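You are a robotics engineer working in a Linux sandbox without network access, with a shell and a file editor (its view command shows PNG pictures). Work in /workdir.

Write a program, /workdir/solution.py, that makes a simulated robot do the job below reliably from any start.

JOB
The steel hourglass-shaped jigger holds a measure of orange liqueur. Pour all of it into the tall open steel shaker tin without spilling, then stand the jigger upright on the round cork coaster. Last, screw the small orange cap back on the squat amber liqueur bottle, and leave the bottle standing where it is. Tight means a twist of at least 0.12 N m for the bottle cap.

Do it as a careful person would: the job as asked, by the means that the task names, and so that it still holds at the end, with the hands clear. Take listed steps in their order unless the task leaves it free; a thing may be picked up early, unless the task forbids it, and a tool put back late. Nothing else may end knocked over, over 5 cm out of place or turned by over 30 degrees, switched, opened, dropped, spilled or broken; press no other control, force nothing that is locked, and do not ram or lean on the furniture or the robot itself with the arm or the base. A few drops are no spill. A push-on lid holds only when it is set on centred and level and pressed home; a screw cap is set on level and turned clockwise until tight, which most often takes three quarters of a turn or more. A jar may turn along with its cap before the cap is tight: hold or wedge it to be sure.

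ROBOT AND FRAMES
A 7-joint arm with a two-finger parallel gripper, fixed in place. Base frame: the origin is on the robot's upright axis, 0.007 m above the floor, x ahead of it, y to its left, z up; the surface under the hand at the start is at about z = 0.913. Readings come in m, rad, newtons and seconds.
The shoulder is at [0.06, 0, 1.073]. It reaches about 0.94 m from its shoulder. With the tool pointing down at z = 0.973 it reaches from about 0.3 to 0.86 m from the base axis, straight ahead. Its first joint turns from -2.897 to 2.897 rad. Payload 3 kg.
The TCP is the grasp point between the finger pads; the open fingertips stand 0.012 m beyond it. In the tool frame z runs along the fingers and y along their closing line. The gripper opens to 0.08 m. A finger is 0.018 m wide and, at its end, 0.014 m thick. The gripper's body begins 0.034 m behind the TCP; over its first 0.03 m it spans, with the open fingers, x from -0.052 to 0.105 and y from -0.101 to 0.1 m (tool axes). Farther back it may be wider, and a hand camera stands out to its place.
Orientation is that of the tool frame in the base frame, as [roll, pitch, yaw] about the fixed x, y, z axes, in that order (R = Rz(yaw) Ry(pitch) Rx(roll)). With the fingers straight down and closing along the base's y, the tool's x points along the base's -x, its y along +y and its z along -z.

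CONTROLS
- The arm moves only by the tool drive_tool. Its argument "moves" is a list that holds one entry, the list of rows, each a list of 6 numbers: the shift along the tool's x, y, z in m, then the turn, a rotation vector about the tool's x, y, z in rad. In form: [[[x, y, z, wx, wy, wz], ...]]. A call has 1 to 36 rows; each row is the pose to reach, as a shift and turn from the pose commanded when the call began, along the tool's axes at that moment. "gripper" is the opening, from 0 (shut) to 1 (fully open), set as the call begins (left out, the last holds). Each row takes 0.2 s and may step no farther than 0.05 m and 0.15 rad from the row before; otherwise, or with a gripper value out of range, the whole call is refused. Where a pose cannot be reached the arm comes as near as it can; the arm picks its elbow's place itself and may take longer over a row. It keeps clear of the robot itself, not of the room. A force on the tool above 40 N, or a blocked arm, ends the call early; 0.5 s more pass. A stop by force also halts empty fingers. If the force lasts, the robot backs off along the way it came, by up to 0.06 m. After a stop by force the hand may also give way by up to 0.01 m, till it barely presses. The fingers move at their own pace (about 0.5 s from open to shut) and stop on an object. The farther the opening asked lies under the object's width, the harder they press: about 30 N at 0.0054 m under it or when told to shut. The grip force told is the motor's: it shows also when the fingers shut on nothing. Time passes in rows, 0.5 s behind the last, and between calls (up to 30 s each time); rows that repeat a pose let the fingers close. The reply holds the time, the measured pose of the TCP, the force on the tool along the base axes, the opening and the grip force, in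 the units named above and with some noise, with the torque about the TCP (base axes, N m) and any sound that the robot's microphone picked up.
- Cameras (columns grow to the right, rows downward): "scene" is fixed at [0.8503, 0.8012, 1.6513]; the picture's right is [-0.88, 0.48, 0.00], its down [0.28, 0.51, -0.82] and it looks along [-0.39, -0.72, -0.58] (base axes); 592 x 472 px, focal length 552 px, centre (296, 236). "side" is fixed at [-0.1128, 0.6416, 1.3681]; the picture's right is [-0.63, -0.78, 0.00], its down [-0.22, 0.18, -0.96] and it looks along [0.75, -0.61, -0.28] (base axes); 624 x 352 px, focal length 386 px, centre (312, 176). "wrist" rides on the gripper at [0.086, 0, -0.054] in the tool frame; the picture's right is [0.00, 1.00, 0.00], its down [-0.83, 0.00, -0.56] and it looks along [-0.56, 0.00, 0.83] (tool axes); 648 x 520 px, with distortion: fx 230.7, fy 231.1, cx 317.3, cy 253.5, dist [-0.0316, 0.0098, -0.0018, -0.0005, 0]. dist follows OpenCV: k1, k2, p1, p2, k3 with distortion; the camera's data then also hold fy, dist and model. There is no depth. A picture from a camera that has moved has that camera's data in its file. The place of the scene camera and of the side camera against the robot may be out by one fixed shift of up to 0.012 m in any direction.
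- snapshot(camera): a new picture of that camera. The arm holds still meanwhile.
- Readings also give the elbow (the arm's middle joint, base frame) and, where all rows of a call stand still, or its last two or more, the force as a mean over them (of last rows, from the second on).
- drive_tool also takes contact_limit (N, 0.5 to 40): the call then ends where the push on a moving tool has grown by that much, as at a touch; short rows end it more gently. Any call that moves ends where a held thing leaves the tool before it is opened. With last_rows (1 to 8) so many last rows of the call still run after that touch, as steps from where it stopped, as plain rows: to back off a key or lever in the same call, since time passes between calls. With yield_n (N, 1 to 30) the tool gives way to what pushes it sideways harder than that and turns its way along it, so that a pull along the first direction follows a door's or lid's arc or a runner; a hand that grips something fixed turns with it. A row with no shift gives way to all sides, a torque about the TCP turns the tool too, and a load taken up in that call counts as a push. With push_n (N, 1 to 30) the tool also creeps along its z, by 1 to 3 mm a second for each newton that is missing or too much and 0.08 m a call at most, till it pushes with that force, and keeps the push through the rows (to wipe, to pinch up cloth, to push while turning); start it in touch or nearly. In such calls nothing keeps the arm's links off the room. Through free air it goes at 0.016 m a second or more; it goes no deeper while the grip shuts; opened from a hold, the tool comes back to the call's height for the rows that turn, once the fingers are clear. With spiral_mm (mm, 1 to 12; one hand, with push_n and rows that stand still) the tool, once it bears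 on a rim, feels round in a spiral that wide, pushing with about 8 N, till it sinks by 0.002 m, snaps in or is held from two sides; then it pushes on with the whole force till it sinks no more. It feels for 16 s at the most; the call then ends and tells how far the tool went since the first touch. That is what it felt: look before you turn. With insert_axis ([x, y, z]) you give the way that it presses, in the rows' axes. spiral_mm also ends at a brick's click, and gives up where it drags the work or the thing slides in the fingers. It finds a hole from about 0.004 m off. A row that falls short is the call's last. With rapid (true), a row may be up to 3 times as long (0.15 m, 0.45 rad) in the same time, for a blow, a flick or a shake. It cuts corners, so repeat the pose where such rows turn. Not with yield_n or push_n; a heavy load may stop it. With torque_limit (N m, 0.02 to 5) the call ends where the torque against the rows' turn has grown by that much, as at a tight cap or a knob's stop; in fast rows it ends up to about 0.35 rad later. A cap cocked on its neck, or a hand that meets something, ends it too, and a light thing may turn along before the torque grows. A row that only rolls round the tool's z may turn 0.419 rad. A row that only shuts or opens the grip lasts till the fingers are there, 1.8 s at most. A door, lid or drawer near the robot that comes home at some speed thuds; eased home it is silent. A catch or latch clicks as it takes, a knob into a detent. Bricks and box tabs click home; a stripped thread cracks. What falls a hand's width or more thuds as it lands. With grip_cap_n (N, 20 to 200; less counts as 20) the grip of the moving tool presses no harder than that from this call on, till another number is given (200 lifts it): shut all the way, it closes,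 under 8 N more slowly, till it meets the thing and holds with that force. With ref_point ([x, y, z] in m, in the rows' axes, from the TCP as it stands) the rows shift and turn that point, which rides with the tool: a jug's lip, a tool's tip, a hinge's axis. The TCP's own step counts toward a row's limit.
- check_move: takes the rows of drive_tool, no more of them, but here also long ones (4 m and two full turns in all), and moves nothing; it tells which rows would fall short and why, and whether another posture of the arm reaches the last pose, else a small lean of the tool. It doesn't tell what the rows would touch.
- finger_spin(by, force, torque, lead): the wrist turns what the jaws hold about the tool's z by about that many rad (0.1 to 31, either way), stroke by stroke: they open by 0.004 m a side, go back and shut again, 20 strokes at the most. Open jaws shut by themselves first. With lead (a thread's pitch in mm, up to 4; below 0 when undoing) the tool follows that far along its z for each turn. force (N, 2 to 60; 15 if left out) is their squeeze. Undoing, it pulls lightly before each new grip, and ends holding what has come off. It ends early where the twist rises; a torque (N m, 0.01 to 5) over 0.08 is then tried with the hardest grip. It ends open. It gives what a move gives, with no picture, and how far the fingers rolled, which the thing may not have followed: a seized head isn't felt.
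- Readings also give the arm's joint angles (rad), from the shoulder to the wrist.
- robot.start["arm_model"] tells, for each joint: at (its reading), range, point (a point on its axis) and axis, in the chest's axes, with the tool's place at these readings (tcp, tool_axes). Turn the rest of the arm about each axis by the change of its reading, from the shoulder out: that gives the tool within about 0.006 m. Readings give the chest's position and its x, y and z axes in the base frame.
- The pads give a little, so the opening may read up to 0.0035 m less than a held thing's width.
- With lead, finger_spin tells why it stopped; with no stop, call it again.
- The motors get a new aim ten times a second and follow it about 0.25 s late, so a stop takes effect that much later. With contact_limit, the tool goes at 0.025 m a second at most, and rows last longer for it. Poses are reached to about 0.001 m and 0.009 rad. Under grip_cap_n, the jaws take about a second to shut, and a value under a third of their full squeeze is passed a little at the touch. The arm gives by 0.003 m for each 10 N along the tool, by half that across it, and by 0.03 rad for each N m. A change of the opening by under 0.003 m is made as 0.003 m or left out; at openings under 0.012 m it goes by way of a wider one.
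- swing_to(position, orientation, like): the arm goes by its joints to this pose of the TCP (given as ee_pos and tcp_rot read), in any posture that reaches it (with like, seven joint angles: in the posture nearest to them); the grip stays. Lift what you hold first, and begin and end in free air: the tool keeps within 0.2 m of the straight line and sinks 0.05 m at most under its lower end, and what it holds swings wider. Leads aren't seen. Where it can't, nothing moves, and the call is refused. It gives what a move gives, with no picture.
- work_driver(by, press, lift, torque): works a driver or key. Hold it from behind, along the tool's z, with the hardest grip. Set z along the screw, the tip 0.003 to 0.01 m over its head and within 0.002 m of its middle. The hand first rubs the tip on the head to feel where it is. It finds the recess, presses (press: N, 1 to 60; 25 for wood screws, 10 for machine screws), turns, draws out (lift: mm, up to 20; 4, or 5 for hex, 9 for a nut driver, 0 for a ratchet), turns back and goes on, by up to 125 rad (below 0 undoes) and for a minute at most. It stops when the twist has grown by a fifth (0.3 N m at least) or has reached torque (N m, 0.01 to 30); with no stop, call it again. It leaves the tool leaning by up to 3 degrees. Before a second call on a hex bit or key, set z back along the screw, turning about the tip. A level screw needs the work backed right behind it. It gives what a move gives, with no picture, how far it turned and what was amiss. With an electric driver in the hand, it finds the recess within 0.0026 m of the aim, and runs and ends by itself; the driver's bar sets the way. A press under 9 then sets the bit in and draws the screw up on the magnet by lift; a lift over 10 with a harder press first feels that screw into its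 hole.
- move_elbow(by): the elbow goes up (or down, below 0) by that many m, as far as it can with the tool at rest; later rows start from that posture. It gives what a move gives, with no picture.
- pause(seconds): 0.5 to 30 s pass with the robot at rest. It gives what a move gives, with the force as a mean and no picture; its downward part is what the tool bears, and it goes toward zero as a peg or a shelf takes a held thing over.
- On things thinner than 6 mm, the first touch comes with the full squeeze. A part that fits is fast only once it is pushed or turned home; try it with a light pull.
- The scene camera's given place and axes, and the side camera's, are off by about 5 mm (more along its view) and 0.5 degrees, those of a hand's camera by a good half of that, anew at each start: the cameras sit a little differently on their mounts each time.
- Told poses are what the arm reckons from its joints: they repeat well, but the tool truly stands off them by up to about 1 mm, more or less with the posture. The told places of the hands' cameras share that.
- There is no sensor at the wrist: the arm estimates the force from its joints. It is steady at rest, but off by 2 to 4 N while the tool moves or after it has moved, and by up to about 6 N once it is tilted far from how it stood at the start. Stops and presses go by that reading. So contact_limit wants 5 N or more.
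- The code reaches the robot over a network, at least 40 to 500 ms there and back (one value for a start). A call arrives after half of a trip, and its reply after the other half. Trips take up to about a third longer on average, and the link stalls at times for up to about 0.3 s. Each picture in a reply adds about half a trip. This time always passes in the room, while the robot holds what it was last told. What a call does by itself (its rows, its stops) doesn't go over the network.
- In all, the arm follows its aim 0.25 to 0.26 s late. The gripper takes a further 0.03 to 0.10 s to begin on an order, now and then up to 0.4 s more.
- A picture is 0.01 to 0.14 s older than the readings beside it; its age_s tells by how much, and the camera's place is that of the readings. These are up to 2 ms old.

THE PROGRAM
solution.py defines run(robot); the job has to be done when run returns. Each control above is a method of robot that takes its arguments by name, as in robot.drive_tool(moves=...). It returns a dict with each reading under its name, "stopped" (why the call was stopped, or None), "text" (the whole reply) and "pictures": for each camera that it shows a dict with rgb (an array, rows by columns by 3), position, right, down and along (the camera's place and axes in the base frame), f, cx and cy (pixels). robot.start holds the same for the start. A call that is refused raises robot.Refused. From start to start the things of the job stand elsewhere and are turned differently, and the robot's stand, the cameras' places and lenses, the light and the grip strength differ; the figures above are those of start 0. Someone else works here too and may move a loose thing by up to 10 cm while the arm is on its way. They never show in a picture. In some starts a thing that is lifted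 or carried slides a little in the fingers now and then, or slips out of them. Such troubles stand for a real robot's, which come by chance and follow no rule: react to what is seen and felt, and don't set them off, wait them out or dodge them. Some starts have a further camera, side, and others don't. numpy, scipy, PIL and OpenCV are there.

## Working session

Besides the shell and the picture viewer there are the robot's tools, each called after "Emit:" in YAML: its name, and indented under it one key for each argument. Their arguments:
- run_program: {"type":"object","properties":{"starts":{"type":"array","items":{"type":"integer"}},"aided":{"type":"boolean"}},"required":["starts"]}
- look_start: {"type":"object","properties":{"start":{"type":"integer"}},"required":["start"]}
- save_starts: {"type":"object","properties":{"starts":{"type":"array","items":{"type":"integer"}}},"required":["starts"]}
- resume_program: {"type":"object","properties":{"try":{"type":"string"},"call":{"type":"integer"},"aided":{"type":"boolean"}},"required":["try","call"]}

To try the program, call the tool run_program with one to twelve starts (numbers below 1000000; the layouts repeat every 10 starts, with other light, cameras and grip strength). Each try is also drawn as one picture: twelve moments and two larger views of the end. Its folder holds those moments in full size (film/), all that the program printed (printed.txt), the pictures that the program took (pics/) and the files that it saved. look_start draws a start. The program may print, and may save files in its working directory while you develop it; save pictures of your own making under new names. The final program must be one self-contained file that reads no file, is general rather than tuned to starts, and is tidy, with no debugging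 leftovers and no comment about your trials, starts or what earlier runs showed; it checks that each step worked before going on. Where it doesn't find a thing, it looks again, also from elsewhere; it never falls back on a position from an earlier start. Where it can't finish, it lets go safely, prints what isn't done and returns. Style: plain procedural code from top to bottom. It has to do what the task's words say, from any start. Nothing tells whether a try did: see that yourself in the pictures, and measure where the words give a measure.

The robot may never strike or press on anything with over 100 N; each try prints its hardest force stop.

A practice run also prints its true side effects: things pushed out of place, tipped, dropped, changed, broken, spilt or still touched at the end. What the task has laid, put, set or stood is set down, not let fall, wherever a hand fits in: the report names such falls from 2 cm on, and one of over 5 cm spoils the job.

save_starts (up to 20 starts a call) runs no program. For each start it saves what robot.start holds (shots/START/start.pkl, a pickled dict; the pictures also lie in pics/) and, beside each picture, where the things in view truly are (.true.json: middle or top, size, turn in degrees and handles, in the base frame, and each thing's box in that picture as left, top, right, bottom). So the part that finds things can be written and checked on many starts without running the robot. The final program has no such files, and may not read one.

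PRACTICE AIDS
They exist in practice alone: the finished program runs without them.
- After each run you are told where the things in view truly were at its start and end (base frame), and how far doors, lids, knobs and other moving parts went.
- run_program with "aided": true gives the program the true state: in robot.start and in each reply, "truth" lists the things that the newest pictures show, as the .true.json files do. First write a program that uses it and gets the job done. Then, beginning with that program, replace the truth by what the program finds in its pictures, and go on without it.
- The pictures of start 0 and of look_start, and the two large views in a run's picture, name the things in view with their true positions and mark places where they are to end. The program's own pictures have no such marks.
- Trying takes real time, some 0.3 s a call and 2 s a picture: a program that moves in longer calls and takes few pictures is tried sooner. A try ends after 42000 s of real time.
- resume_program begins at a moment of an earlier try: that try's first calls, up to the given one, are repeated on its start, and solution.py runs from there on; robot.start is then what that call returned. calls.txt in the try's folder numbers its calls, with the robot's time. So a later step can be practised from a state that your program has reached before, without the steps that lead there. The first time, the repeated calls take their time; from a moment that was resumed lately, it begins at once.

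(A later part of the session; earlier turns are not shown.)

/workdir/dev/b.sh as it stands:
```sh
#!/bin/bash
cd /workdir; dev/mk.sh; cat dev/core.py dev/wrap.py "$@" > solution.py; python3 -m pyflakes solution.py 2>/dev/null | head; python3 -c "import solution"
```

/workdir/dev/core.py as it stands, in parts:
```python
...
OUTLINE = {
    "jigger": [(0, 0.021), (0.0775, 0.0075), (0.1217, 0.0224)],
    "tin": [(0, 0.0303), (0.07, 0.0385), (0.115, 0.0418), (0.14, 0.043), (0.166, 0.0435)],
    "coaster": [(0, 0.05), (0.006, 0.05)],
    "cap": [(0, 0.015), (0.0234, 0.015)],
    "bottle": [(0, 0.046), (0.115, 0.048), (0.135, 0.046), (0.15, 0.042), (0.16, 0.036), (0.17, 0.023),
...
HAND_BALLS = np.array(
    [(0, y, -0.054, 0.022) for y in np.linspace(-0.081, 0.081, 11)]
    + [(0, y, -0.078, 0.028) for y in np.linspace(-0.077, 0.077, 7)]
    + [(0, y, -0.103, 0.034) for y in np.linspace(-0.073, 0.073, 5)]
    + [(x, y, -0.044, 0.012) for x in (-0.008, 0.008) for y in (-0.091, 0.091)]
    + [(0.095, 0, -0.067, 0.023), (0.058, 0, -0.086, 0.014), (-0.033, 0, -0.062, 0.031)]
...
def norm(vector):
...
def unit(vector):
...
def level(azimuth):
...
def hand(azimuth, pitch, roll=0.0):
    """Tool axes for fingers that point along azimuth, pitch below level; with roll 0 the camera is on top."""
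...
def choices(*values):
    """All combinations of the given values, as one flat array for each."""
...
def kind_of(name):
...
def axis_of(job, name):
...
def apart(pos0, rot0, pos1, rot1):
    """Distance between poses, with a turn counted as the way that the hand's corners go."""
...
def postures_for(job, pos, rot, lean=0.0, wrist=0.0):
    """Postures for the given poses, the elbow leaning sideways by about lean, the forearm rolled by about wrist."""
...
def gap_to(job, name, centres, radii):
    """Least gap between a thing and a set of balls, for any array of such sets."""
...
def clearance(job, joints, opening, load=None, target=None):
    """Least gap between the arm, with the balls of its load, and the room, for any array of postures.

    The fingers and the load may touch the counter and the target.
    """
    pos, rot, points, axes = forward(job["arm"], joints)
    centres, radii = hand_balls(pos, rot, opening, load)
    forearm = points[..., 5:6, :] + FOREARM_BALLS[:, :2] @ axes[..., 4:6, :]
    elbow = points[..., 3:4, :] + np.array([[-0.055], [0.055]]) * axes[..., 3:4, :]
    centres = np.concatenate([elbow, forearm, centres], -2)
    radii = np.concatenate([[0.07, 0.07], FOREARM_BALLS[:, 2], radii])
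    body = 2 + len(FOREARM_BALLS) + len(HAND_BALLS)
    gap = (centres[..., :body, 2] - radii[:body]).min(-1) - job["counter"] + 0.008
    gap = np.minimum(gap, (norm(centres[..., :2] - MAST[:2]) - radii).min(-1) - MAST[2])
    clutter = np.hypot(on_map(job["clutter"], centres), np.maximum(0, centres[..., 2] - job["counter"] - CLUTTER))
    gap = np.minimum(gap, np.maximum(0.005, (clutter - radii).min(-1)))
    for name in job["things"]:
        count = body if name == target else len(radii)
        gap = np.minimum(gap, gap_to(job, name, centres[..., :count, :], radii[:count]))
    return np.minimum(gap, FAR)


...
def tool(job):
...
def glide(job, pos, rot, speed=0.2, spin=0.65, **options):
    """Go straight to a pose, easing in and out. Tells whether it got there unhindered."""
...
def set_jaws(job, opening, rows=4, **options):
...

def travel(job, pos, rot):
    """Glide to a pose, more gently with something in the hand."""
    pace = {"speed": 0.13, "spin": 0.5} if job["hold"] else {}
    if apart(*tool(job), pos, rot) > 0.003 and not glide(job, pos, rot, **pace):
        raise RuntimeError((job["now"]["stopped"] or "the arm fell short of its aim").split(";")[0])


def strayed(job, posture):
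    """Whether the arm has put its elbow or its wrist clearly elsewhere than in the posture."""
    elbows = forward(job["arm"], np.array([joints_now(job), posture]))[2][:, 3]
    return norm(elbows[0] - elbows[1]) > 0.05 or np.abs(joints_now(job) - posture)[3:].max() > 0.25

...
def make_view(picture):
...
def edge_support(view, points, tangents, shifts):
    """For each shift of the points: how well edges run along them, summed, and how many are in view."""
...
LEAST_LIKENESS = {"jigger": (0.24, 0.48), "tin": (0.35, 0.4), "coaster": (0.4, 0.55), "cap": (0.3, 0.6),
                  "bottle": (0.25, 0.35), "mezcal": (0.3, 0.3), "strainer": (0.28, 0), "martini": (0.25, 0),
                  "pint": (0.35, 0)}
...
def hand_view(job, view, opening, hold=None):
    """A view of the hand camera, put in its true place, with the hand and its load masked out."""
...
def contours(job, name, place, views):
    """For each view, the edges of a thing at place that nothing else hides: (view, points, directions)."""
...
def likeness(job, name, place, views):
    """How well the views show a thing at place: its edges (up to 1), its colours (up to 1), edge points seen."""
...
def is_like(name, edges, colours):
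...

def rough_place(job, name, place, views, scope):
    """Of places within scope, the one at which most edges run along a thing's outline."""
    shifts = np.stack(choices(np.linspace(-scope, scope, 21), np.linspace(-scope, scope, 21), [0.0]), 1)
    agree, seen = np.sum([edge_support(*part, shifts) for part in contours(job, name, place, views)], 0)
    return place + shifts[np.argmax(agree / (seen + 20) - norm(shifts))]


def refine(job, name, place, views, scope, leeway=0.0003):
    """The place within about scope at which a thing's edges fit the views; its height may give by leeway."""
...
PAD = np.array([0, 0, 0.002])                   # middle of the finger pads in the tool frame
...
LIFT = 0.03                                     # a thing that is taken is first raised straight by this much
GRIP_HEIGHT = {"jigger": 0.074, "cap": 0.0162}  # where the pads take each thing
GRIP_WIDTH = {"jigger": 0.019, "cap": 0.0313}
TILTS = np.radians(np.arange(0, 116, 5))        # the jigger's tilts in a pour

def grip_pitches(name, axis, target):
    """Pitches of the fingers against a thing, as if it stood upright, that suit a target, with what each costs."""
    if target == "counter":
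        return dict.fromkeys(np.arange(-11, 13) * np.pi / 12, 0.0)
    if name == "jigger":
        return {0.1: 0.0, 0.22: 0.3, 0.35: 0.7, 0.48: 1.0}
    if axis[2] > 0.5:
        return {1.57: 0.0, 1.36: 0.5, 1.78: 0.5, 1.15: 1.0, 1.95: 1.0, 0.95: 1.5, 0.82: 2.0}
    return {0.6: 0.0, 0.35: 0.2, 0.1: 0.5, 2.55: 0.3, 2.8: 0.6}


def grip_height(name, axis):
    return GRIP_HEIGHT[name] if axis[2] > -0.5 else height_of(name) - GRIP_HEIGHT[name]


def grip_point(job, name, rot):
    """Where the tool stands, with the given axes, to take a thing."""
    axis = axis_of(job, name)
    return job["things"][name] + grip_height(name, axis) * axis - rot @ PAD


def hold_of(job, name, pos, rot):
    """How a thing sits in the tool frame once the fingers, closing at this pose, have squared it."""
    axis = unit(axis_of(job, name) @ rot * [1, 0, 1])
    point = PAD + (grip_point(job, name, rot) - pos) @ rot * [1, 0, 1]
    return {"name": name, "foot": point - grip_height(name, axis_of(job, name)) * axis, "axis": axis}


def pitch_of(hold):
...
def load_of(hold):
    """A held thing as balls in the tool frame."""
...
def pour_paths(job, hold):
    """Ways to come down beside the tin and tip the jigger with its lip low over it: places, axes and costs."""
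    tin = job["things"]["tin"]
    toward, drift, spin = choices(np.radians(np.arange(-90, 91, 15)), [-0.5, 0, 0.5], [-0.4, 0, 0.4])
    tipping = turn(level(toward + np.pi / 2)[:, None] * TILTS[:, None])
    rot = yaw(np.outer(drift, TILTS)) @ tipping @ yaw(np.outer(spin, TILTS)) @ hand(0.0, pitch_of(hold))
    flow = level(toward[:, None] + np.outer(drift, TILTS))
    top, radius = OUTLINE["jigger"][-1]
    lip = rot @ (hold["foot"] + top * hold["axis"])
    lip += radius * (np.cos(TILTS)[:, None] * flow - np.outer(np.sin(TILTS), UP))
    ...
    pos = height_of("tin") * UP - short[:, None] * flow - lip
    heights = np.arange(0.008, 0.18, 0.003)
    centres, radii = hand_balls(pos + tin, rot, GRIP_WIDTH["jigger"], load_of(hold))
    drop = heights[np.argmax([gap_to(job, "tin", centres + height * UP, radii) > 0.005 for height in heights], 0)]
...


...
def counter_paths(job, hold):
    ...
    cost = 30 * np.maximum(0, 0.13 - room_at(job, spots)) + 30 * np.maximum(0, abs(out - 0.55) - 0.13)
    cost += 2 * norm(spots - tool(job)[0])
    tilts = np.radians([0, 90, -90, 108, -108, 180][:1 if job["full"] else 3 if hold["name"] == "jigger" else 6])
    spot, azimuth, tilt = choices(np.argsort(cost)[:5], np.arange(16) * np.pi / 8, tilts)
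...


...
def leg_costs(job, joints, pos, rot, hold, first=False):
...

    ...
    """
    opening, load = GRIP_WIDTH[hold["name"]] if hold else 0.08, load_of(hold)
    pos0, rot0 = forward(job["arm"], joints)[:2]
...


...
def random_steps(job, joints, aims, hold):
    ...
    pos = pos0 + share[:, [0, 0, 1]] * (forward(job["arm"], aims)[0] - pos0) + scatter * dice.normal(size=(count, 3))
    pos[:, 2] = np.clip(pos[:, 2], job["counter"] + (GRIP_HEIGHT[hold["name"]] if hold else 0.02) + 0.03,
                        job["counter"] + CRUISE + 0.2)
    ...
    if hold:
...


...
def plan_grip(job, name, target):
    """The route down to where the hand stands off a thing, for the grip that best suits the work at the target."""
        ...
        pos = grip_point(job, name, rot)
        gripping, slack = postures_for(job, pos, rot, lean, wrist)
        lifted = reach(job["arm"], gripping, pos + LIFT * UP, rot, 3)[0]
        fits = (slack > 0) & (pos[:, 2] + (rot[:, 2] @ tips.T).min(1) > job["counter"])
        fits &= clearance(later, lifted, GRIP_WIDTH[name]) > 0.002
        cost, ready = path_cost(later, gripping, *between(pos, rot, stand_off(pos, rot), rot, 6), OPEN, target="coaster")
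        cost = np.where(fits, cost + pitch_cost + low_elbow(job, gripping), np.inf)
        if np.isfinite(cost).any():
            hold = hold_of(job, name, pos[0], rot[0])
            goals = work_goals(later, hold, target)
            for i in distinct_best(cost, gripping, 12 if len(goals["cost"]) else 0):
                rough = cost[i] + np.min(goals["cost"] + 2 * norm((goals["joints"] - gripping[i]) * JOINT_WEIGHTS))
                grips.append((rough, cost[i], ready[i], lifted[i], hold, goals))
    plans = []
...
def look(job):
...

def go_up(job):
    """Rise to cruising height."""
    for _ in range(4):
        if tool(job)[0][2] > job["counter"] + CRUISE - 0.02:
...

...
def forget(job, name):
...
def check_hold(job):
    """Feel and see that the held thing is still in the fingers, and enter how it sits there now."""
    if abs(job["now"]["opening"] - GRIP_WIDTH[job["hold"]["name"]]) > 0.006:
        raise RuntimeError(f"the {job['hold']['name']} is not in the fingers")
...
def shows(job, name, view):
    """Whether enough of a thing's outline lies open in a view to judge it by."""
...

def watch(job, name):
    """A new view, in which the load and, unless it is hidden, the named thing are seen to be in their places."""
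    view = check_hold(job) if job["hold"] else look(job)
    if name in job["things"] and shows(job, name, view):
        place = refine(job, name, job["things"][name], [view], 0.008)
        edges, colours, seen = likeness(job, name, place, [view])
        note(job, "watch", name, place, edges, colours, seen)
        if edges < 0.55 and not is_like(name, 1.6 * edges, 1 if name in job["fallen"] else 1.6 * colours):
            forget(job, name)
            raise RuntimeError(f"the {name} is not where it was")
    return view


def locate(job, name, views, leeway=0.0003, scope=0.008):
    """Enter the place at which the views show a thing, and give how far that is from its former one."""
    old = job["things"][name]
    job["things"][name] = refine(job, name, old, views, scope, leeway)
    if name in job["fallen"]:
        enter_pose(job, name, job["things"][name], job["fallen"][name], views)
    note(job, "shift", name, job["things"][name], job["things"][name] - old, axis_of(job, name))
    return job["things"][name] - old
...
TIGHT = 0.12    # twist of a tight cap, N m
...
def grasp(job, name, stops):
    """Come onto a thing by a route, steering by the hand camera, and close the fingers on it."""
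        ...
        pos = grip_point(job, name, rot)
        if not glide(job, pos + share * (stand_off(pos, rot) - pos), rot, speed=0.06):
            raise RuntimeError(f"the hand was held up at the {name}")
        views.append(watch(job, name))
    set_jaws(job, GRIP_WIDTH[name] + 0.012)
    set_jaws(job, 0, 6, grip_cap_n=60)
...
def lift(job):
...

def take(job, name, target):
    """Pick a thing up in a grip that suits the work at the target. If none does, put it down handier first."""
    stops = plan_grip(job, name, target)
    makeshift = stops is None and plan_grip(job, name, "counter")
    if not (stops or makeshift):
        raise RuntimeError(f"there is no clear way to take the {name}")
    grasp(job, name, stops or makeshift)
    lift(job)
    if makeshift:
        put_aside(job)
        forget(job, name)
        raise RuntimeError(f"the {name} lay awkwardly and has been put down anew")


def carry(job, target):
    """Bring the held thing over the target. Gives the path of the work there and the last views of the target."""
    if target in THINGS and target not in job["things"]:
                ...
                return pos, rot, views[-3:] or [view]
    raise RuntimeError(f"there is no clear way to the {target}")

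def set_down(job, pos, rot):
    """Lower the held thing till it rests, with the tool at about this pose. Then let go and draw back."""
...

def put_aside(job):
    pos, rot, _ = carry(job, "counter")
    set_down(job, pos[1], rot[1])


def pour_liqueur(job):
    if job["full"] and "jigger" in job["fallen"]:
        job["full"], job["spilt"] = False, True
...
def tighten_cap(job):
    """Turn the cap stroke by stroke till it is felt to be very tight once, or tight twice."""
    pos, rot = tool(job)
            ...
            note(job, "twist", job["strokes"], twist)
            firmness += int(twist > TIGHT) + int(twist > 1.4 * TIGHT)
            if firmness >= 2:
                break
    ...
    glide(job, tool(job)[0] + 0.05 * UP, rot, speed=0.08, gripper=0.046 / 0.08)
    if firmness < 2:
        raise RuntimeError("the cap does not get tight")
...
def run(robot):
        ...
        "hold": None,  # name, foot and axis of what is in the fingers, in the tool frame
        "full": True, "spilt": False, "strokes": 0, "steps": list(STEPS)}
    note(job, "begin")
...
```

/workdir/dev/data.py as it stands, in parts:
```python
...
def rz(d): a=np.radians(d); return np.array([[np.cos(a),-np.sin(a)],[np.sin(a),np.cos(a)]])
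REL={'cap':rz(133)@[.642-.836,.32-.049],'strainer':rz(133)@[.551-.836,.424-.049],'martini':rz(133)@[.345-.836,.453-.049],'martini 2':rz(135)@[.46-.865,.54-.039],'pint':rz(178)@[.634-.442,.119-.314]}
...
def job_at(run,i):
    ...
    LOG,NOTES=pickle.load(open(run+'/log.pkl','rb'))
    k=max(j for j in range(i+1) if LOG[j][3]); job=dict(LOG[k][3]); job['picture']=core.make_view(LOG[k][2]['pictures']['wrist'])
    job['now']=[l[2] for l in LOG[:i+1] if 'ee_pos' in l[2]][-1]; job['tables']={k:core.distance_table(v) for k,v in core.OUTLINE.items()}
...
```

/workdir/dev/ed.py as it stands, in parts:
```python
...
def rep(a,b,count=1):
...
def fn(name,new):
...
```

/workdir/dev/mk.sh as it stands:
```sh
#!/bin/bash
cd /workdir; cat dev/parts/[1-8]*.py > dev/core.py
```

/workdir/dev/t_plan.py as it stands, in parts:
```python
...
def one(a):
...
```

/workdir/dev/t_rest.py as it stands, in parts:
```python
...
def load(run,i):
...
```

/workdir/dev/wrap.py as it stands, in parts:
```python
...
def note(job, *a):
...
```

```bash
cd /workdir/dev; export OMP_NUM_THREADS=1 OPENBLAS_NUM_THREADS=1; cp ../solution.py old/solution_024.py; cat > stats.py <<'EOF'
from data import *
for run in sorted(sum([glob.glob('../runs/'+a) for a in sys.argv[1:]],[])):
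    LOG,NOTES=pickle.load(open(run+'/log.pkl','rb')); A=[a for i,a in NOTES]
    tw=[(a[1],a[2]) for a in A if a[0]=='twist']; w=[a for a in A if a[0]=='watch']
    k=[i for i,a in NOTES if a[0]=='carry' and a[1]=='coaster']; h=[a for i,a in NOTES if a[0]=='hold' and k and i<=k[0]]
    low={n:min((round(float(a[3]),2),round(float(a[4]),2)) for a in w if a[1]==n) for n in {a[1] for a in w}}
    print(run[8:],'base %.3f'%np.mean([t for s,t in tw if s<12]),tw[-1][0] if tw else '',np.round([t for s,t in tw[-5:]],2),'sunk',[round(float(a[1][2])*1e3) for a in A if a[0]=='sunk'],'pours',sum(a[0]=='carry' and a[1]=='tin' for a in A),'empty %.2f/%.2f'%(h[-1][4],h[-1][6]) if h else '',' '.join(f'{n[:3]}{v[0]}/{v[1]}' for n,v in sorted(low.items())))
EOF
python3 stats.py '018_*' '019_*' '024_*'
```

```text
018_start60 base 0.024 15 [0.03 0.05 0.04 0.1  0.18] sunk [-1, -1, -16] pours 1 empty 0.52/0.36 bot0.7/0.95 cap0.61/0.83 coa0.6/0.97 jig0.33/0.96 tin0.59/0.97
018_start61 base 0.030 15 [ 0.02 -0.01  0.07  0.13  0.18] sunk [-15] pours 1 empty 0.40/0.29 bot0.57/0.87 cap0.61/0.9 coa0.63/0.98 jig0.52/0.93 tin0.83/0.82
018_start62 base 0.020 16 [0.06 0.03 0.09 0.16 0.2 ] sunk [-4, -4, -17] pours 1 empty 0.37/0.27 bot0.38/0.58 cap0.7/0.96 coa0.55/0.98 jig0.44/0.97 tin0.69/0.52
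018_start63 base 0.022 15 [-0.01  0.    0.08  0.12  0.19] sunk [-16] pours 1 empty 0.37/0.27 bot0.58/0.93 cap0.65/0.79 coa0.72/0.84 jig0.46/0.96 tin0.77/0.97
018_start64 base 0.022 15 [-0.01  0.03  0.06  0.13  0.17] sunk [-15] pours 1 empty 0.40/0.29 bot0.61/0.94 cap0.72/0.71 coa0.68/0.98 jig0.42/0.98 tin0.82/0.96
018_start68 base 0.024 15 [0.01 0.01 0.05 0.15 0.23] sunk [-16] pours 1 empty 0.33/0.23 bot0.58/0.79 cap0.67/0.97 coa0.65/0.97 jig0.21/0.67 tin0.78/0.95
019_start19 base 0.020 16 [0.05 0.01 0.11 0.16 0.22] sunk [-16] pours 1 empty 0.35/0.23 bot0.75/0.95 cap0.75/0.51 coa0.57/0.98 jig0.42/0.98 tin0.84/0.96
019_start3 base 0.024 15 [0.05 0.04 0.05 0.11 0.19] sunk [-15] pours 1 empty 0.38/0.29 bot0.55/0.91 cap0.7/0.64 coa0.73/0.85 jig0.41/0.97 tin0.78/0.97
019_start65 base 0.015 15 [-0.01  0.06  0.09  0.16  0.2 ] sunk [-15] pours 1 empty 0.40/0.29 bot0.69/0.5 cap0.73/0.83 coa0.71/0.91 jig0.34/0.97 tin0.87/0.96
019_start66 base 0.020 15 [0.01 0.04 0.01 0.08 0.17] sunk [-16] pours 1 empty 0.35/0.27 bot0.67/0.86 cap0.77/0.43 coa0.6/0.98 jig0.19/0.94 tin0.81/0.96
019_start67 base 0.026 15 [0.04 0.01 0.04 0.15 0.22] sunk [-15] pours 1 empty 0.42/0.34 bot0.56/0.81 cap0.73/0.65 coa0.67/0.98 jig0.41/0.92 tin0.72/0.97
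019_start69 base 0.019 15 [0.01 0.04 0.04 0.09 0.17] sunk [-14] pours 1 empty 0.41/0.31 bot0.56/0.93 cap0.61/0.54 coa0.66/0.76 jig0.45/0.98 tin0.83/0.96
024_start70 base 0.021 16 [0.03 0.05 0.1  0.16 0.22] sunk [-15] pours 1 empty 0.50/0.35 bot0.7/0.88 cap0.72/0.96 coa0.64/0.97 jig0.41/0.5 tin0.58/0.97
024_start71 base 0.029 15 [0.03 0.01 0.02 0.1  0.18] sunk [-15] pours 1 empty 0.38/0.27 bot0.64/0.95 cap0.67/0.49 coa0.67/0.97 jig0.5/0.98 tin0.8/0.94
024_start72 base 0.009 15 [ 0.05 -0.    0.05  0.11  0.19] sunk [-15] pours 1 empty 0.37/0.29 bot0.63/0.95 cap0.69/0.96 coa0.81/0.89 jig0.37/0.98 tin0.84/0.97
024_start73 base 0.018 16 [0.03 0.   0.05 0.12 0.17] sunk [-15] pours 1 empty 0.40/0.33 bot0.6/0.91 cap0.67/0.72 coa0.72/0.86 jig0.31/0.98 tin0.75/0.94
024_start74 base 0.016 15 [-0.    0.02  0.08  0.12  0.17] sunk [-16] pours 1 empty 0.36/0.26 bot0.52/0.98 cap0.68/0.92 coa0.71/0.97 jig0.4/0.98 tin0.81/0.55
024_start75 base 0.027 16 [0.02 0.04 0.07 0.14 0.15] sunk [-15] pours 1 empty 0.38/0.28 bot0.66/0.5 cap0.68/0.8 coa0.74/0.96 jig0.35/0.98 tin0.71/0.97
024_start76 base 0.031 16 [0.03 0.04 0.09 0.16 0.21] sunk [-16] pours 1 empty 0.37/0.26 bot0.7/0.73 cap0.65/0.61 coa0.64/0.86 jig0.44/0.97 tin0.76/0.96
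024_start77 base 0.016 16 [-0.02  0.03  0.06  0.11  0.19] sunk [-16] pours 1 empty 0.45/0.35 bot0.6/0.96 cap0.69/0.35 coa0.63/0.96 jig0.31/0.97 tin0.79/0.87
024_start78 base 0.018 16 [-0.01  0.02  0.05  0.12  0.18] sunk [-16] pours 2 empty 0.38/0.26 bot0.66/0.81 cap0.72/0.64 coa0.74/0.91 jig0.35/0.63 tin0.78/0.96
024_start79 base 0.016 16 [ 0.05 -0.04  0.02  0.11  0.18] sunk [-16] pours 1 empty 0.42/0.30 bot0.75/0.97 cap0.64/0.96 coa0.68/0.98 jig0.47/0.5 tin0.8/0.97
024_start80 base 0.025 16 [0.02 0.04 0.07 0.17 0.22] sunk [-15] pours 1 empty 0.53/0.31 bot0.55/0.88 cap0.71/0.95 coa0.64/0.91 jig0.41/0.5 tin0.73/0.97
024_start81 base 0.021 17 [0.03 0.02 0.09 0.16 0.22] sunk [-17] pours 1 empty 0.40/0.30 bot0.59/0.94 cap0.7/0.97 coa0.67/0.94 jig0.55/0.92 tin0.77/0.96
```

```bash
cd /workdir/dev; export OMP_NUM_THREADS=1 OPENBLAS_NUM_THREADS=1; cat > t_lay.py <<'EOF'
from data import *
from core import *
J={}
for s in range(70,82):
    LOG,NOTES=pickle.load(open(f'../runs/024_start{s}/log.pkl','rb')); k=min(j for j,l in enumerate(LOG) if l[3] and l[3]['things']); job=job_at(f'../runs/024_start{s}',k)[0]; T=job['things']; J[s]=job
    o=T['mezcal'][:2]; d=T['strainer'][:2]-o; a=np.arctan2(d[1],d[0])-np.arctan2(*REL['strainer'][::-1]); R=rz(-np.degrees(a))
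    print(s,'%4.0f'%np.degrees(a),'base',R@(job['arm']['points'][0][:2]-o),*[f'{n[:3]} {R@(T[n][:2]-o)}' for n in('jigger','tin','coaster','bottle','cap')])
pickle.dump(J,open('jobs.pkl','wb'))
print({n:R@(T[n][:2]-o) for n in T})
EOF
python3 t_lay.py
```

```text
70  226 base [ 0.591 -0.549] jig [-0.098 -0.248] tin [ 0.072 -0.301] coa [ 0.153 -0.465] bot [ 0.13  -0.037] cap [-0.067 -0.328]
71  183 base [0.398 0.296] jig [ 0.123 -0.241] tin [-0.197 -0.133] coa [ 0.157 -0.392] bot [0.129 0.038] cap [-0.066 -0.327]
72  226 base [ 0.659 -0.522] jig [ 0.149 -0.187] tin [ 0.012 -0.283] coa [ 0.113 -0.481] bot [ 0.025 -0.129] cap [-0.066 -0.327]
73  227 base [ 0.568 -0.576] jig [ 0.124 -0.203] tin [-0.19  -0.198] coa [ 0.134 -0.425] bot [ 0.146 -0.045] cap [-0.066 -0.327]
74  228 base [ 0.65  -0.529] jig [ 0.085 -0.291] tin [-0.181 -0.157] coa [ 0.069 -0.457] bot [0.135 0.072] cap [-0.066 -0.327]
75  227 base [ 0.609 -0.552] jig [ 0.118 -0.159] tin [-0.157 -0.291] coa [ 0.107 -0.475] bot [-0.092 -0.142] cap [-0.067 -0.327]
76  232 base [ 0.636 -0.598] jig [ 0.138 -0.363] tin [-0.176 -0.329] coa [ 0.091 -0.475] bot [ 0.167 -0.066] cap [-0.067 -0.328]
77  182 base [0.468 0.145] jig [ 0.153 -0.312] tin [-0.169 -0.075] coa [ 0.102 -0.445] bot [ 0.14  -0.137] cap [-0.066 -0.327]
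78  231 base [ 0.619 -0.552] jig [ 0.011 -0.435] tin [-0.012 -0.132] coa [ 0.122 -0.485] bot [ 0.161 -0.066] cap [-0.066 -0.327]
79  227 base [ 0.565 -0.533] jig [ 0.17  -0.322] tin [-0.064 -0.19 ] coa [ 0.056 -0.455] bot [ 0.13  -0.042] cap [-0.066 -0.327]
80  226 base [ 0.59  -0.549] jig [-0.097 -0.247] tin [ 0.07 -0.3 ] coa [ 0.153 -0.465] bot [ 0.13  -0.036] cap [-0.066 -0.328]
81  183 base [0.446 0.244] jig [ 0.122 -0.241] tin [-0.197 -0.134] coa [ 0.157 -0.395] bot [0.124 0.037] cap [-0.066 -0.328]
{'coaster': array([ 0.157, -0.395]), 'tin': array([-0.197, -0.134]), 'mezcal': array([0., 0.]), 'bottle': array([0.124, 0.037]), 'cap': array([-0.066, -0.328]), 'strainer': array([-0.08 , -0.465]), 'martini': array([ 0.039, -0.634]), 'martini 2': array([-0.076, -0.637]), 'jigger': array([ 0.122, -0.241]), 'pint': array([-0.182,  0.203])}
```

```bash
cd /workdir/dev; export OMP_NUM_THREADS=1 OPENBLAS_NUM_THREADS=1; cat > t_rand.py <<'EOF'
from t_plan import *
J=pickle.load(open('jobs.pkl','rb'))
BOX={'coaster':([.03,-.5],[.17,-.36]),'bottle':([-.12,-.18],[.17,.08]),'tin':([-.2,-.36],[.12,-.05]),'jigger':([-.13,-.45],[.17,-.12])}
def make(seed):
    g=np.random.default_rng(seed); job=dict(J[70+seed%12]); T=dict(job['things']); job.update(fallen={},dice=np.random.default_rng(0))
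    o=T['mezcal'][:2]; d=T['strainer'][:2]-o; R=rz(np.degrees(np.arctan2(d[1],d[0])-np.arctan2(*REL['strainer'][::-1])))
    rad=lambda n:max(r for _,r in OUTLINE[kind_of(n)])
    while True:
        for n,(a,b) in BOX.items(): T[n]=np.r_[o+R@g.uniform(a,b),job['counter']]
        if all(norm((T[n]-T[m])[:2])>rad(n)+rad(m)+.025 for n in BOX for m in T if m!=n) and norm(T['tin'][:2])<.98 and norm(T['bottle'][:2])<.89 and norm(T['jigger'][:2])<.85: break
    job['things']=T; return job
def go(seed):
    job=make(seed); s=' '.join(f"{n[:3]}{job['things'][n][:2]}" for n in BOX); return seed,s,one((seed,job))
if __name__=='__main__':
    import re
    for seed,s,o in mp.Pool(2).imap(go,eval(sys.argv[1])):
        lip=re.search(r'lip \[\s*(\d+)',o)
        if 'FAIL' in o or int(lip[1])>60: print(s,o,flush=True)
    print('end')
EOF
timeout 570 python3 t_rand.py 'range(52)' | cut -c1-190
```

```text
coa[0.39 0.24] bot[0.69 0.06] tin[0.58 0.23] jig[0.68 0.16] 9
   FAIL jigger
  cap 5s p 1.78 [(2.2, 6.0), (2.5, 6.1), (2.6, 7.5)] down 2 | bottle 0.2>4.0 1s z[17 30 25]
coa[0.48 0.25] bot[0.66 0.02] tin[0.69 0.19] jig[0.81 0.24] 15
   FAIL jigger
  cap 5s p 1.15 [(3.3, 9.2), (3.4, 9.8), (3.5, 9.3)] down 2 | bottle 0.2>5.7 1s z[17 26 25]
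coa[0.35 0.8 ] bot[0.42 0.49] tin[0.63 0.46] jig[0.4  0.71] 25
  jigger 26s p 0.10 [(9.1, inf), (9.2, inf), (9.2, inf), (9.4, inf)] down 2 | tin 4.8>13.9 4s z[11 18 23 18 27 17 18 20 24 20] lip [59 53 38 21] | coaster 1.0>inf 4s FAIL
  cap 4s p 1.57 [(2.3, 5.3), (2.3, 5.4), (2.4, 6.0)] down 2 | bottle 0.1>2.6 1s z[26 25]
coa[0.3  0.72] bot[0.3  0.26] tin[0.32 0.59] jig[0.48 0.55] 37
   FAIL jigger
  cap 8s p 1.57 [(5.0, 18.3), (5.1, 16.0), (5.3, inf), (5.3, 13.2)] down 2 | bottle 0.1>8.9 2s z[17 22 21 24 25]
coa[0.38 0.63] bot[0.37 0.28] tin[0.5  0.41] jig[0.56 0.28] 43
  jigger 7s p 0.22 [(12.9, 30.3), (13.0, inf)] down 2 | tin 2.9>inf 5s FAIL
  cap 5s p 1.78 [(3.0, 11.9), (3.1, 9.5), (3.2, 11.1)] down 2 | bottle 0.2>7.0 2s z[ 8 25 25 25]
end
```

```bash
cd /workdir/dev; export OMP_NUM_THREADS=1 OPENBLAS_NUM_THREADS=1
cat > p.py <<'EOF'
from ed import *
rep('''GRIP_HEIGHT = {"jigger": 0.074, "cap": 0.0162}  # where the pads take each thing
GRIP_WIDTH = {"jigger": 0.019, "cap": 0.0313}
''','')
fn('grip_height','''
def grip_of(job, name, rot):
    """How far up a thing the pads take it with these tool axes, and how wide it is there."""
    axis = axis_of(job, name)
    if name == "cap":
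        return 0.0162 if axis[2] > -0.5 else 0.0072, 0.0313
    by_rim = axis[2] > 0.5 and np.mean(rot[..., 2, 2]) < -0.75
    return (0.119, 0.045) if by_rim else (0.074, 0.019)
''')
fn('grip_point','''
def grip_point(job, name, rot):
    """Where the tool stands, with the given axes, to take a thing."""
    return job["things"][name] + grip_of(job, name, rot)[0] * axis_of(job, name) - rot @ PAD
''')
fn('hold_of','''
def hold_of(job, name, pos, rot):
    """How a thing sits in the tool frame once the fingers, closing at this pose, have squared it."""
    axis, (height, width) = unit(axis_of(job, name) @ rot * [1, 0, 1]), grip_of(job, name, rot)
    point = PAD + (grip_point(job, name, rot) - pos) @ rot * [1, 0, 1]
    return {"name": name, "foot": point - height * axis, "axis": axis, "width": width}
''')
rep('''        return {0.1: 0.0, 0.22: 0.3, 0.35: 0.7, 0.48: 1.0}
''','''        by_rim = {1.57: 2.0, 1.2: 2.0, 1.95: 2.0} if target == "coaster" else {}
        return {0.1: 0.0, 0.22: 0.3, 0.35: 0.7, 0.48: 1.0, **by_rim}
''')
rep('GRIP_WIDTH["jigger"], load_of(hold)','hold["width"], load_of(hold)')
rep('GRIP_WIDTH[hold["name"]]','hold["width"]',0)
rep('GRIP_WIDTH[job["hold"]["name"]]','job["hold"]["width"]',0)
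rep('(GRIP_HEIGHT[hold["name"]] if hold else 0.02)','(norm(hold["foot"]) if hold else 0.02)')
rep('''        fits &= clearance(later, lifted, GRIP_WIDTH[name]) > 0.002
''','''        fits &= clearance(later, lifted, hold["width"]) > 0.002
''')
rep('''            hold = hold_of(job, name, pos[0], rot[0])
''','')
rep('''        gripping, slack = postures_for(job, pos, rot, lean, wrist)
''','''        hold = hold_of(job, name, pos[0], rot[0])
        if gap_to(job, name, pos[0] + HAND_BALLS[:, :3] @ rot[0].T, HAND_BALLS[:, 3]) < 0.002:
            continue
        gripping, slack = postures_for(job, pos, rot, lean, wrist)
''')
rep('set_jaws(job, GRIP_WIDTH[name] + 0.012)','set_jaws(job, grip_of(job, name, rot)[1] + 0.01)')
rep('''gap_to(job, name, centres[..., :count, :], radii[:count]))''','''gap_to(job, name, centres[..., :count, :], radii[:count]) + job["brush"])''')
rep('''    The fingers and the load may touch the counter and the target.
''','''    The fingers and the load may touch the counter and the target. In a tight spot things may be brushed.
''')
rep('''"full": True, "spilt": False,''','''"brush": 0.0, "full": True, "spilt": False,''')
fn('take','''
def take(job, name, target):
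    """Pick a thing up in a grip that suits the work at the target. If none does, put it down handier first."""
    for purpose, brush in ((target, 0.0), ("counter", 0.0), ("counter", 0.006), ("counter", 0.012)):
        job["brush"] = brush
        stops = plan_grip(job, name, purpose)
        if stops:
            break
    else:
        raise RuntimeError(f"there is no clear way to take the {name}")
    grasp(job, name, stops)
    lift(job)
    if purpose != target:
        put_aside(job)
        raise RuntimeError(f"the {name} was awkward to take and has been put down anew")
''')
fn('put_aside','''
def put_aside(job):
    name = job["hold"]["name"]
    pos, rot, _ = carry(job, "counter")
    set_down(job, pos[1], rot[1])
    forget(job, name)
''')
rep('''    go_up(job)
    sweep =''','''    go_up(job)
    job["brush"] = 0.0
    sweep =''')
rep('''    raise RuntimeError(f"there is no clear way to the {target}")''','''    if target != "counter":
        put_aside(job)
    raise RuntimeError(f"there is no clear way to the {target} with this grip")''')
rep('''rot, speed=0.06):
            raise RuntimeError(f"the hand was held up at''','''rot, speed=0.06, contact_limit=15):
            raise RuntimeError(f"the hand was held up at''')
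fn('travel','''
def travel(job, pos, rot):
    """Glide to a pose, more gently with something in the hand."""
    pace = {"speed": 0.13, "spin": 0.5} if job["hold"] else {}
    for _ in range(2):
        if apart(*tool(job), pos, rot) < 0.003 or glide(job, pos, rot, **pace):
            return
        if job["now"]["stopped"]:
            raise RuntimeError(job["now"]["stopped"].split(";")[0])
    raise RuntimeError("the arm fell short of its aim")
''')
EOF
python3 p.py; grep -n "GRIP_WIDTH\|GRIP_HEIGHT" parts/*; ./b.sh
sed -i 's/job=dict(LOG\[k\]\[3\]);/job=dict(LOG[k][3]); job.setdefault("brush",0.0);/' data.py; python3 t_lay.py >/dev/null
cat > t_make.py <<'EOF'
from t_rand import *
def go2(c):
    if isinstance(c,int): job=make(c); name='jigger'
    else:
        run,name=c; LOG,NOTES=pickle.load(open('../runs/'+run+'/log.pkl','rb')); k=max(j for j,l in enumerate(LOG) if l[3] and name in l[3]['things']); job=job_at('../runs/'+run,k)[0]
    N=[]; core.note=lambda j,*a:N.append(a); t=time.time()
    for b in (0,.006,.012):
        job['brush']=b; s=plan_grip(job,name,'counter')
        if s: break
    return f"{c} brush {b} {'OK' if s else 'FAIL'} {time.time()-t:.0f}s {[(round(float(n[3]),1),round(float(n[4]),2)) for n in N][-4:]}"
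for o in mp.Pool(2).imap(go2,[9,15,37,43,25,('022_start60','jigger'),('023_start60','cap'),('023_start62','cap'),('023_start65','cap')]): print(o,flush=True)
EOF
python3 t_make.py
```

```text
9 brush 0 OK 5s [(4.7, 1.57), (4.7, 1.57), (4.7, 1.57)]
15 brush 0 OK 5s [(4.6, 1.31), (5.1, 1.31), (4.6, 1.31)]
37 brush 0 OK 5s [(2.3, 1.05), (2.2, 1.31), (2.3, 1.05)]
43 brush 0 OK 5s [(3.7, 1.57), (5.1, 1.31), (4.2, 1.31)]
25 brush 0 OK 5s [(3.9, 1.05), (3.7, 2.09), (3.6, 2.09)]
('022_start60', 'jigger') brush 0.006 OK 6s [(25.0, -0.26), (23.4, -0.26), (26.0, -0.26)]
('023_start60', 'cap') brush 0.006 OK 8s [(22.6, -1.83), (22.9, -1.83), (23.2, -1.83)]
('023_start62', 'cap') brush 0.006 OK 9s [(32.0, -1.83), (34.1, -1.83), (32.4, -1.83)]
('023_start65', 'cap') brush 0.012 FAIL 2s []
```

```bash
cd /workdir/dev; export OMP_NUM_THREADS=1 OPENBLAS_NUM_THREADS=1
cat > t_watch.py <<'EOF'
from data import *
from core import *
import core, multiprocessing as mp
def one(run):
    LOG,NOTES=pickle.load(open(run+'/log.pkl','rb')); g=np.random.default_rng(1); out=[]; core.note=lambda *a:None; cnt={}
    for i,a in NOTES:
        if a[0]!='watch' or LOG[i-1][0]!='snapshot': continue
        name=a[1]; cnt[name]=cnt.get(name,0)+1
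        if cnt[name]>7: continue
        job=dict(LOG[i-1][3]); view=hand_view(job,make_view(LOG[i-1][2]['pictures']['wrist']),job['now']['opening'],job['hold']); P=job['things'][name]
        for d in (0,.012,.02,.03,.05,.09):
            j=dict(job,things=dict(job['things'])); j['things'][name]=P+d*level(g.uniform(0,7))
            if not shows(j,name,view): continue
            place=refine(j,name,j['things'][name],[view],.008); e,c,s=likeness(j,name,place,[view])
            out.append((name,d,norm(place-a[2]),e,c,s,norm(view['pos']-P)))
    return out
R=sum(mp.Pool(2).map(one,sorted(glob.glob('../runs/024_*'))),[]); pickle.dump(R,open('/tmp/w.pkl','wb'))
for n in('jigger','tin','coaster','cap','bottle'):
    good=np.array([r[3:5] for r in R if r[0]==n and r[1]==0]); bad=np.array([r[2:5] for r in R if r[0]==n and r[2]>.006])
    acc=np.array([e>=.55 or is_like(n,1.6*e,1.6*c) for _,e,c in bad])
    print(n,len(good),'good e',np.percentile(good[:,0],[0,5,50]),'c',np.percentile(good[:,1],[0,5]),'| bad',len(bad),'e',np.percentile(bad[:,1],[50,95,100]),'accepted %.2f'%acc.mean(),'err',np.percentile(bad[acc,0],[50,100]))
EOF
python3 t_watch.py
```

```text
jigger 81 good e [0.307 0.357 0.516] c [0.479 0.5  ] | bad 294 e [0.098 0.26  0.426] accepted 0.20 err [0.011 0.093]
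tin 24 good e [0.581 0.715 0.8  ] c [0.547 0.866] | bad 88 e [0.115 0.313 0.396] accepted 0.18 err [0.014 0.04 ]
coaster 19 good e [0.631 0.635 0.694] c [0.86  0.861] | bad 52 e [0.128 0.265 0.333] accepted 0.08 err [0.014 0.061]
cap 84 good e [0.643 0.697 0.773] c [0.122 0.378] | bad 318 e [0.116 0.459 0.642] accepted 0.10 err [0.012 0.058]
bottle 44 good e [0.522 0.594 0.684] c [0.407 0.529] | bad 173 e [0.151 0.371 0.593] accepted 0.40 err [0.023 0.086]
```

```bash
cd /workdir/dev; export OMP_NUM_THREADS=1 OPENBLAS_NUM_THREADS=1
cat > p.py <<'EOF'
from ed import *
fn('rough_place','''
def rough_place(job, name, place, views, scope, count=21):
    """Of count by count places within scope, the one at which most edges run along a thing's outline."""
    shifts = np.stack(choices(np.linspace(-scope, scope, count), np.linspace(-scope, scope, count), [0.0]), 1)
    agree, seen = np.sum([edge_support(*part, shifts) for part in contours(job, name, place, views)], 0)
    return place + shifts[np.argmax(agree / (seen + 20) - norm(shifts))]
''')
fn('watch','''
def watch(job, name):
    """A new view, in which the load and, unless it is hidden, the named thing are seen to be in their places."""
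    view = check_hold(job) if job["hold"] else look(job)
    if name not in job["things"] or not shows(job, name, view):
        return view
    here = refine(job, name, job["things"][name], [view], 0.008)
    edges = likeness(job, name, here, [view])[0]
    note(job, "watch", name, here, *likeness(job, name, here, [view]))
    if edges < 0.68:
        there = refine(job, name, rough_place(job, name, here, [view], 0.11, 111), [view], 0.006)
        there_edges, there_colours, _ = likeness(job, name, there, [view])
        if norm(there - here) > 0.005 and there_edges > edges + 0.08 and is_like(name, there_edges, 1.5 * there_colours):
            job["things"][name] = there
            raise RuntimeError(f"the {name} has moved")
    if edges < 0.8 * LEAST_LIKENESS[name][0]:
        forget(job, name)
        raise RuntimeError(f"the {name} is not where it was")
    return view
''')
rep('''    cost += 2 * norm(spots - tool(job)[0])
''','''    cost += 2 * norm(spots - tool(job)[0]) + job["dice"].uniform(0, 0.4, len(spots))
''')
rep('firmness += int(twist > TIGHT) + int(twist > 1.4 * TIGHT)','firmness += int(twist > TIGHT) + 2 * int(twist > 1.4 * TIGHT)')
rep('firmness >= 2','firmness >= 3',2)
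rep('firmness < 2','firmness < 3')
rep('very tight once, or tight twice','very tight once, or tight three times')
EOF
python3 p.py; ./b.sh
python3 - <<'EOF'
s=open('t_watch.py').read()
s=s.replace('''            out.append((name,d,norm(place-a[2]),e,c,s,norm(view['pos']-P)))''','''            core.look=core.check_hold=lambda j:view
            try: watch(j,name); res='ok'
            except RuntimeError as x: res='gone' if name not in j['things'] else 'moved' if norm(j['things'][name]-a[2])<.006 else 'wrong'
            out.append((name,d,norm(place-a[2]),res))''')
s=s[:s.index("for n in('jigger'")]+'''from collections import Counter
for n in('jigger','tin','coaster','cap','bottle'):
    print(n,Counter(r[3] for r in R if r[0]==n and r[1]==0),Counter(r[3] for r in R if r[0]==n and r[2]>.006),np.round([r[2] for r in R if r[0]==n and r[2]>.006 and r[3]=='ok'],3))
'''
open('t_watch.py','w').write(s.replace("glob.glob('../runs/024_*')","glob.glob('../runs/024_*')+glob.glob('../runs/018_*')"))
EOF
python3 t_watch.py
```

```text
jigger Counter({'ok': 118, 'wrong': 3}) Counter({'moved': 397, 'wrong': 18, 'gone': 15, 'ok': 9}) [0.03  0.01  0.01  0.092 0.058 0.03  0.006 0.03  0.092]
tin Counter({'ok': 37}) Counter({'moved': 138}) []
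coaster Counter({'ok': 31}) Counter({'moved': 79, 'gone': 6}) []
cap Counter({'ok': 126}) Counter({'moved': 417, 'gone': 39, 'ok': 15, 'wrong': 1}) [0.012 0.012 0.101 0.049 0.101 0.098 0.099 0.095 0.01  0.094 0.016 0.096 0.032 0.011 0.058]
bottle Counter({'ok': 69}) Counter({'moved': 255, 'ok': 6, 'wrong': 6, 'gone': 2}) [0.01  0.011 0.096 0.016 0.097 0.016]
```

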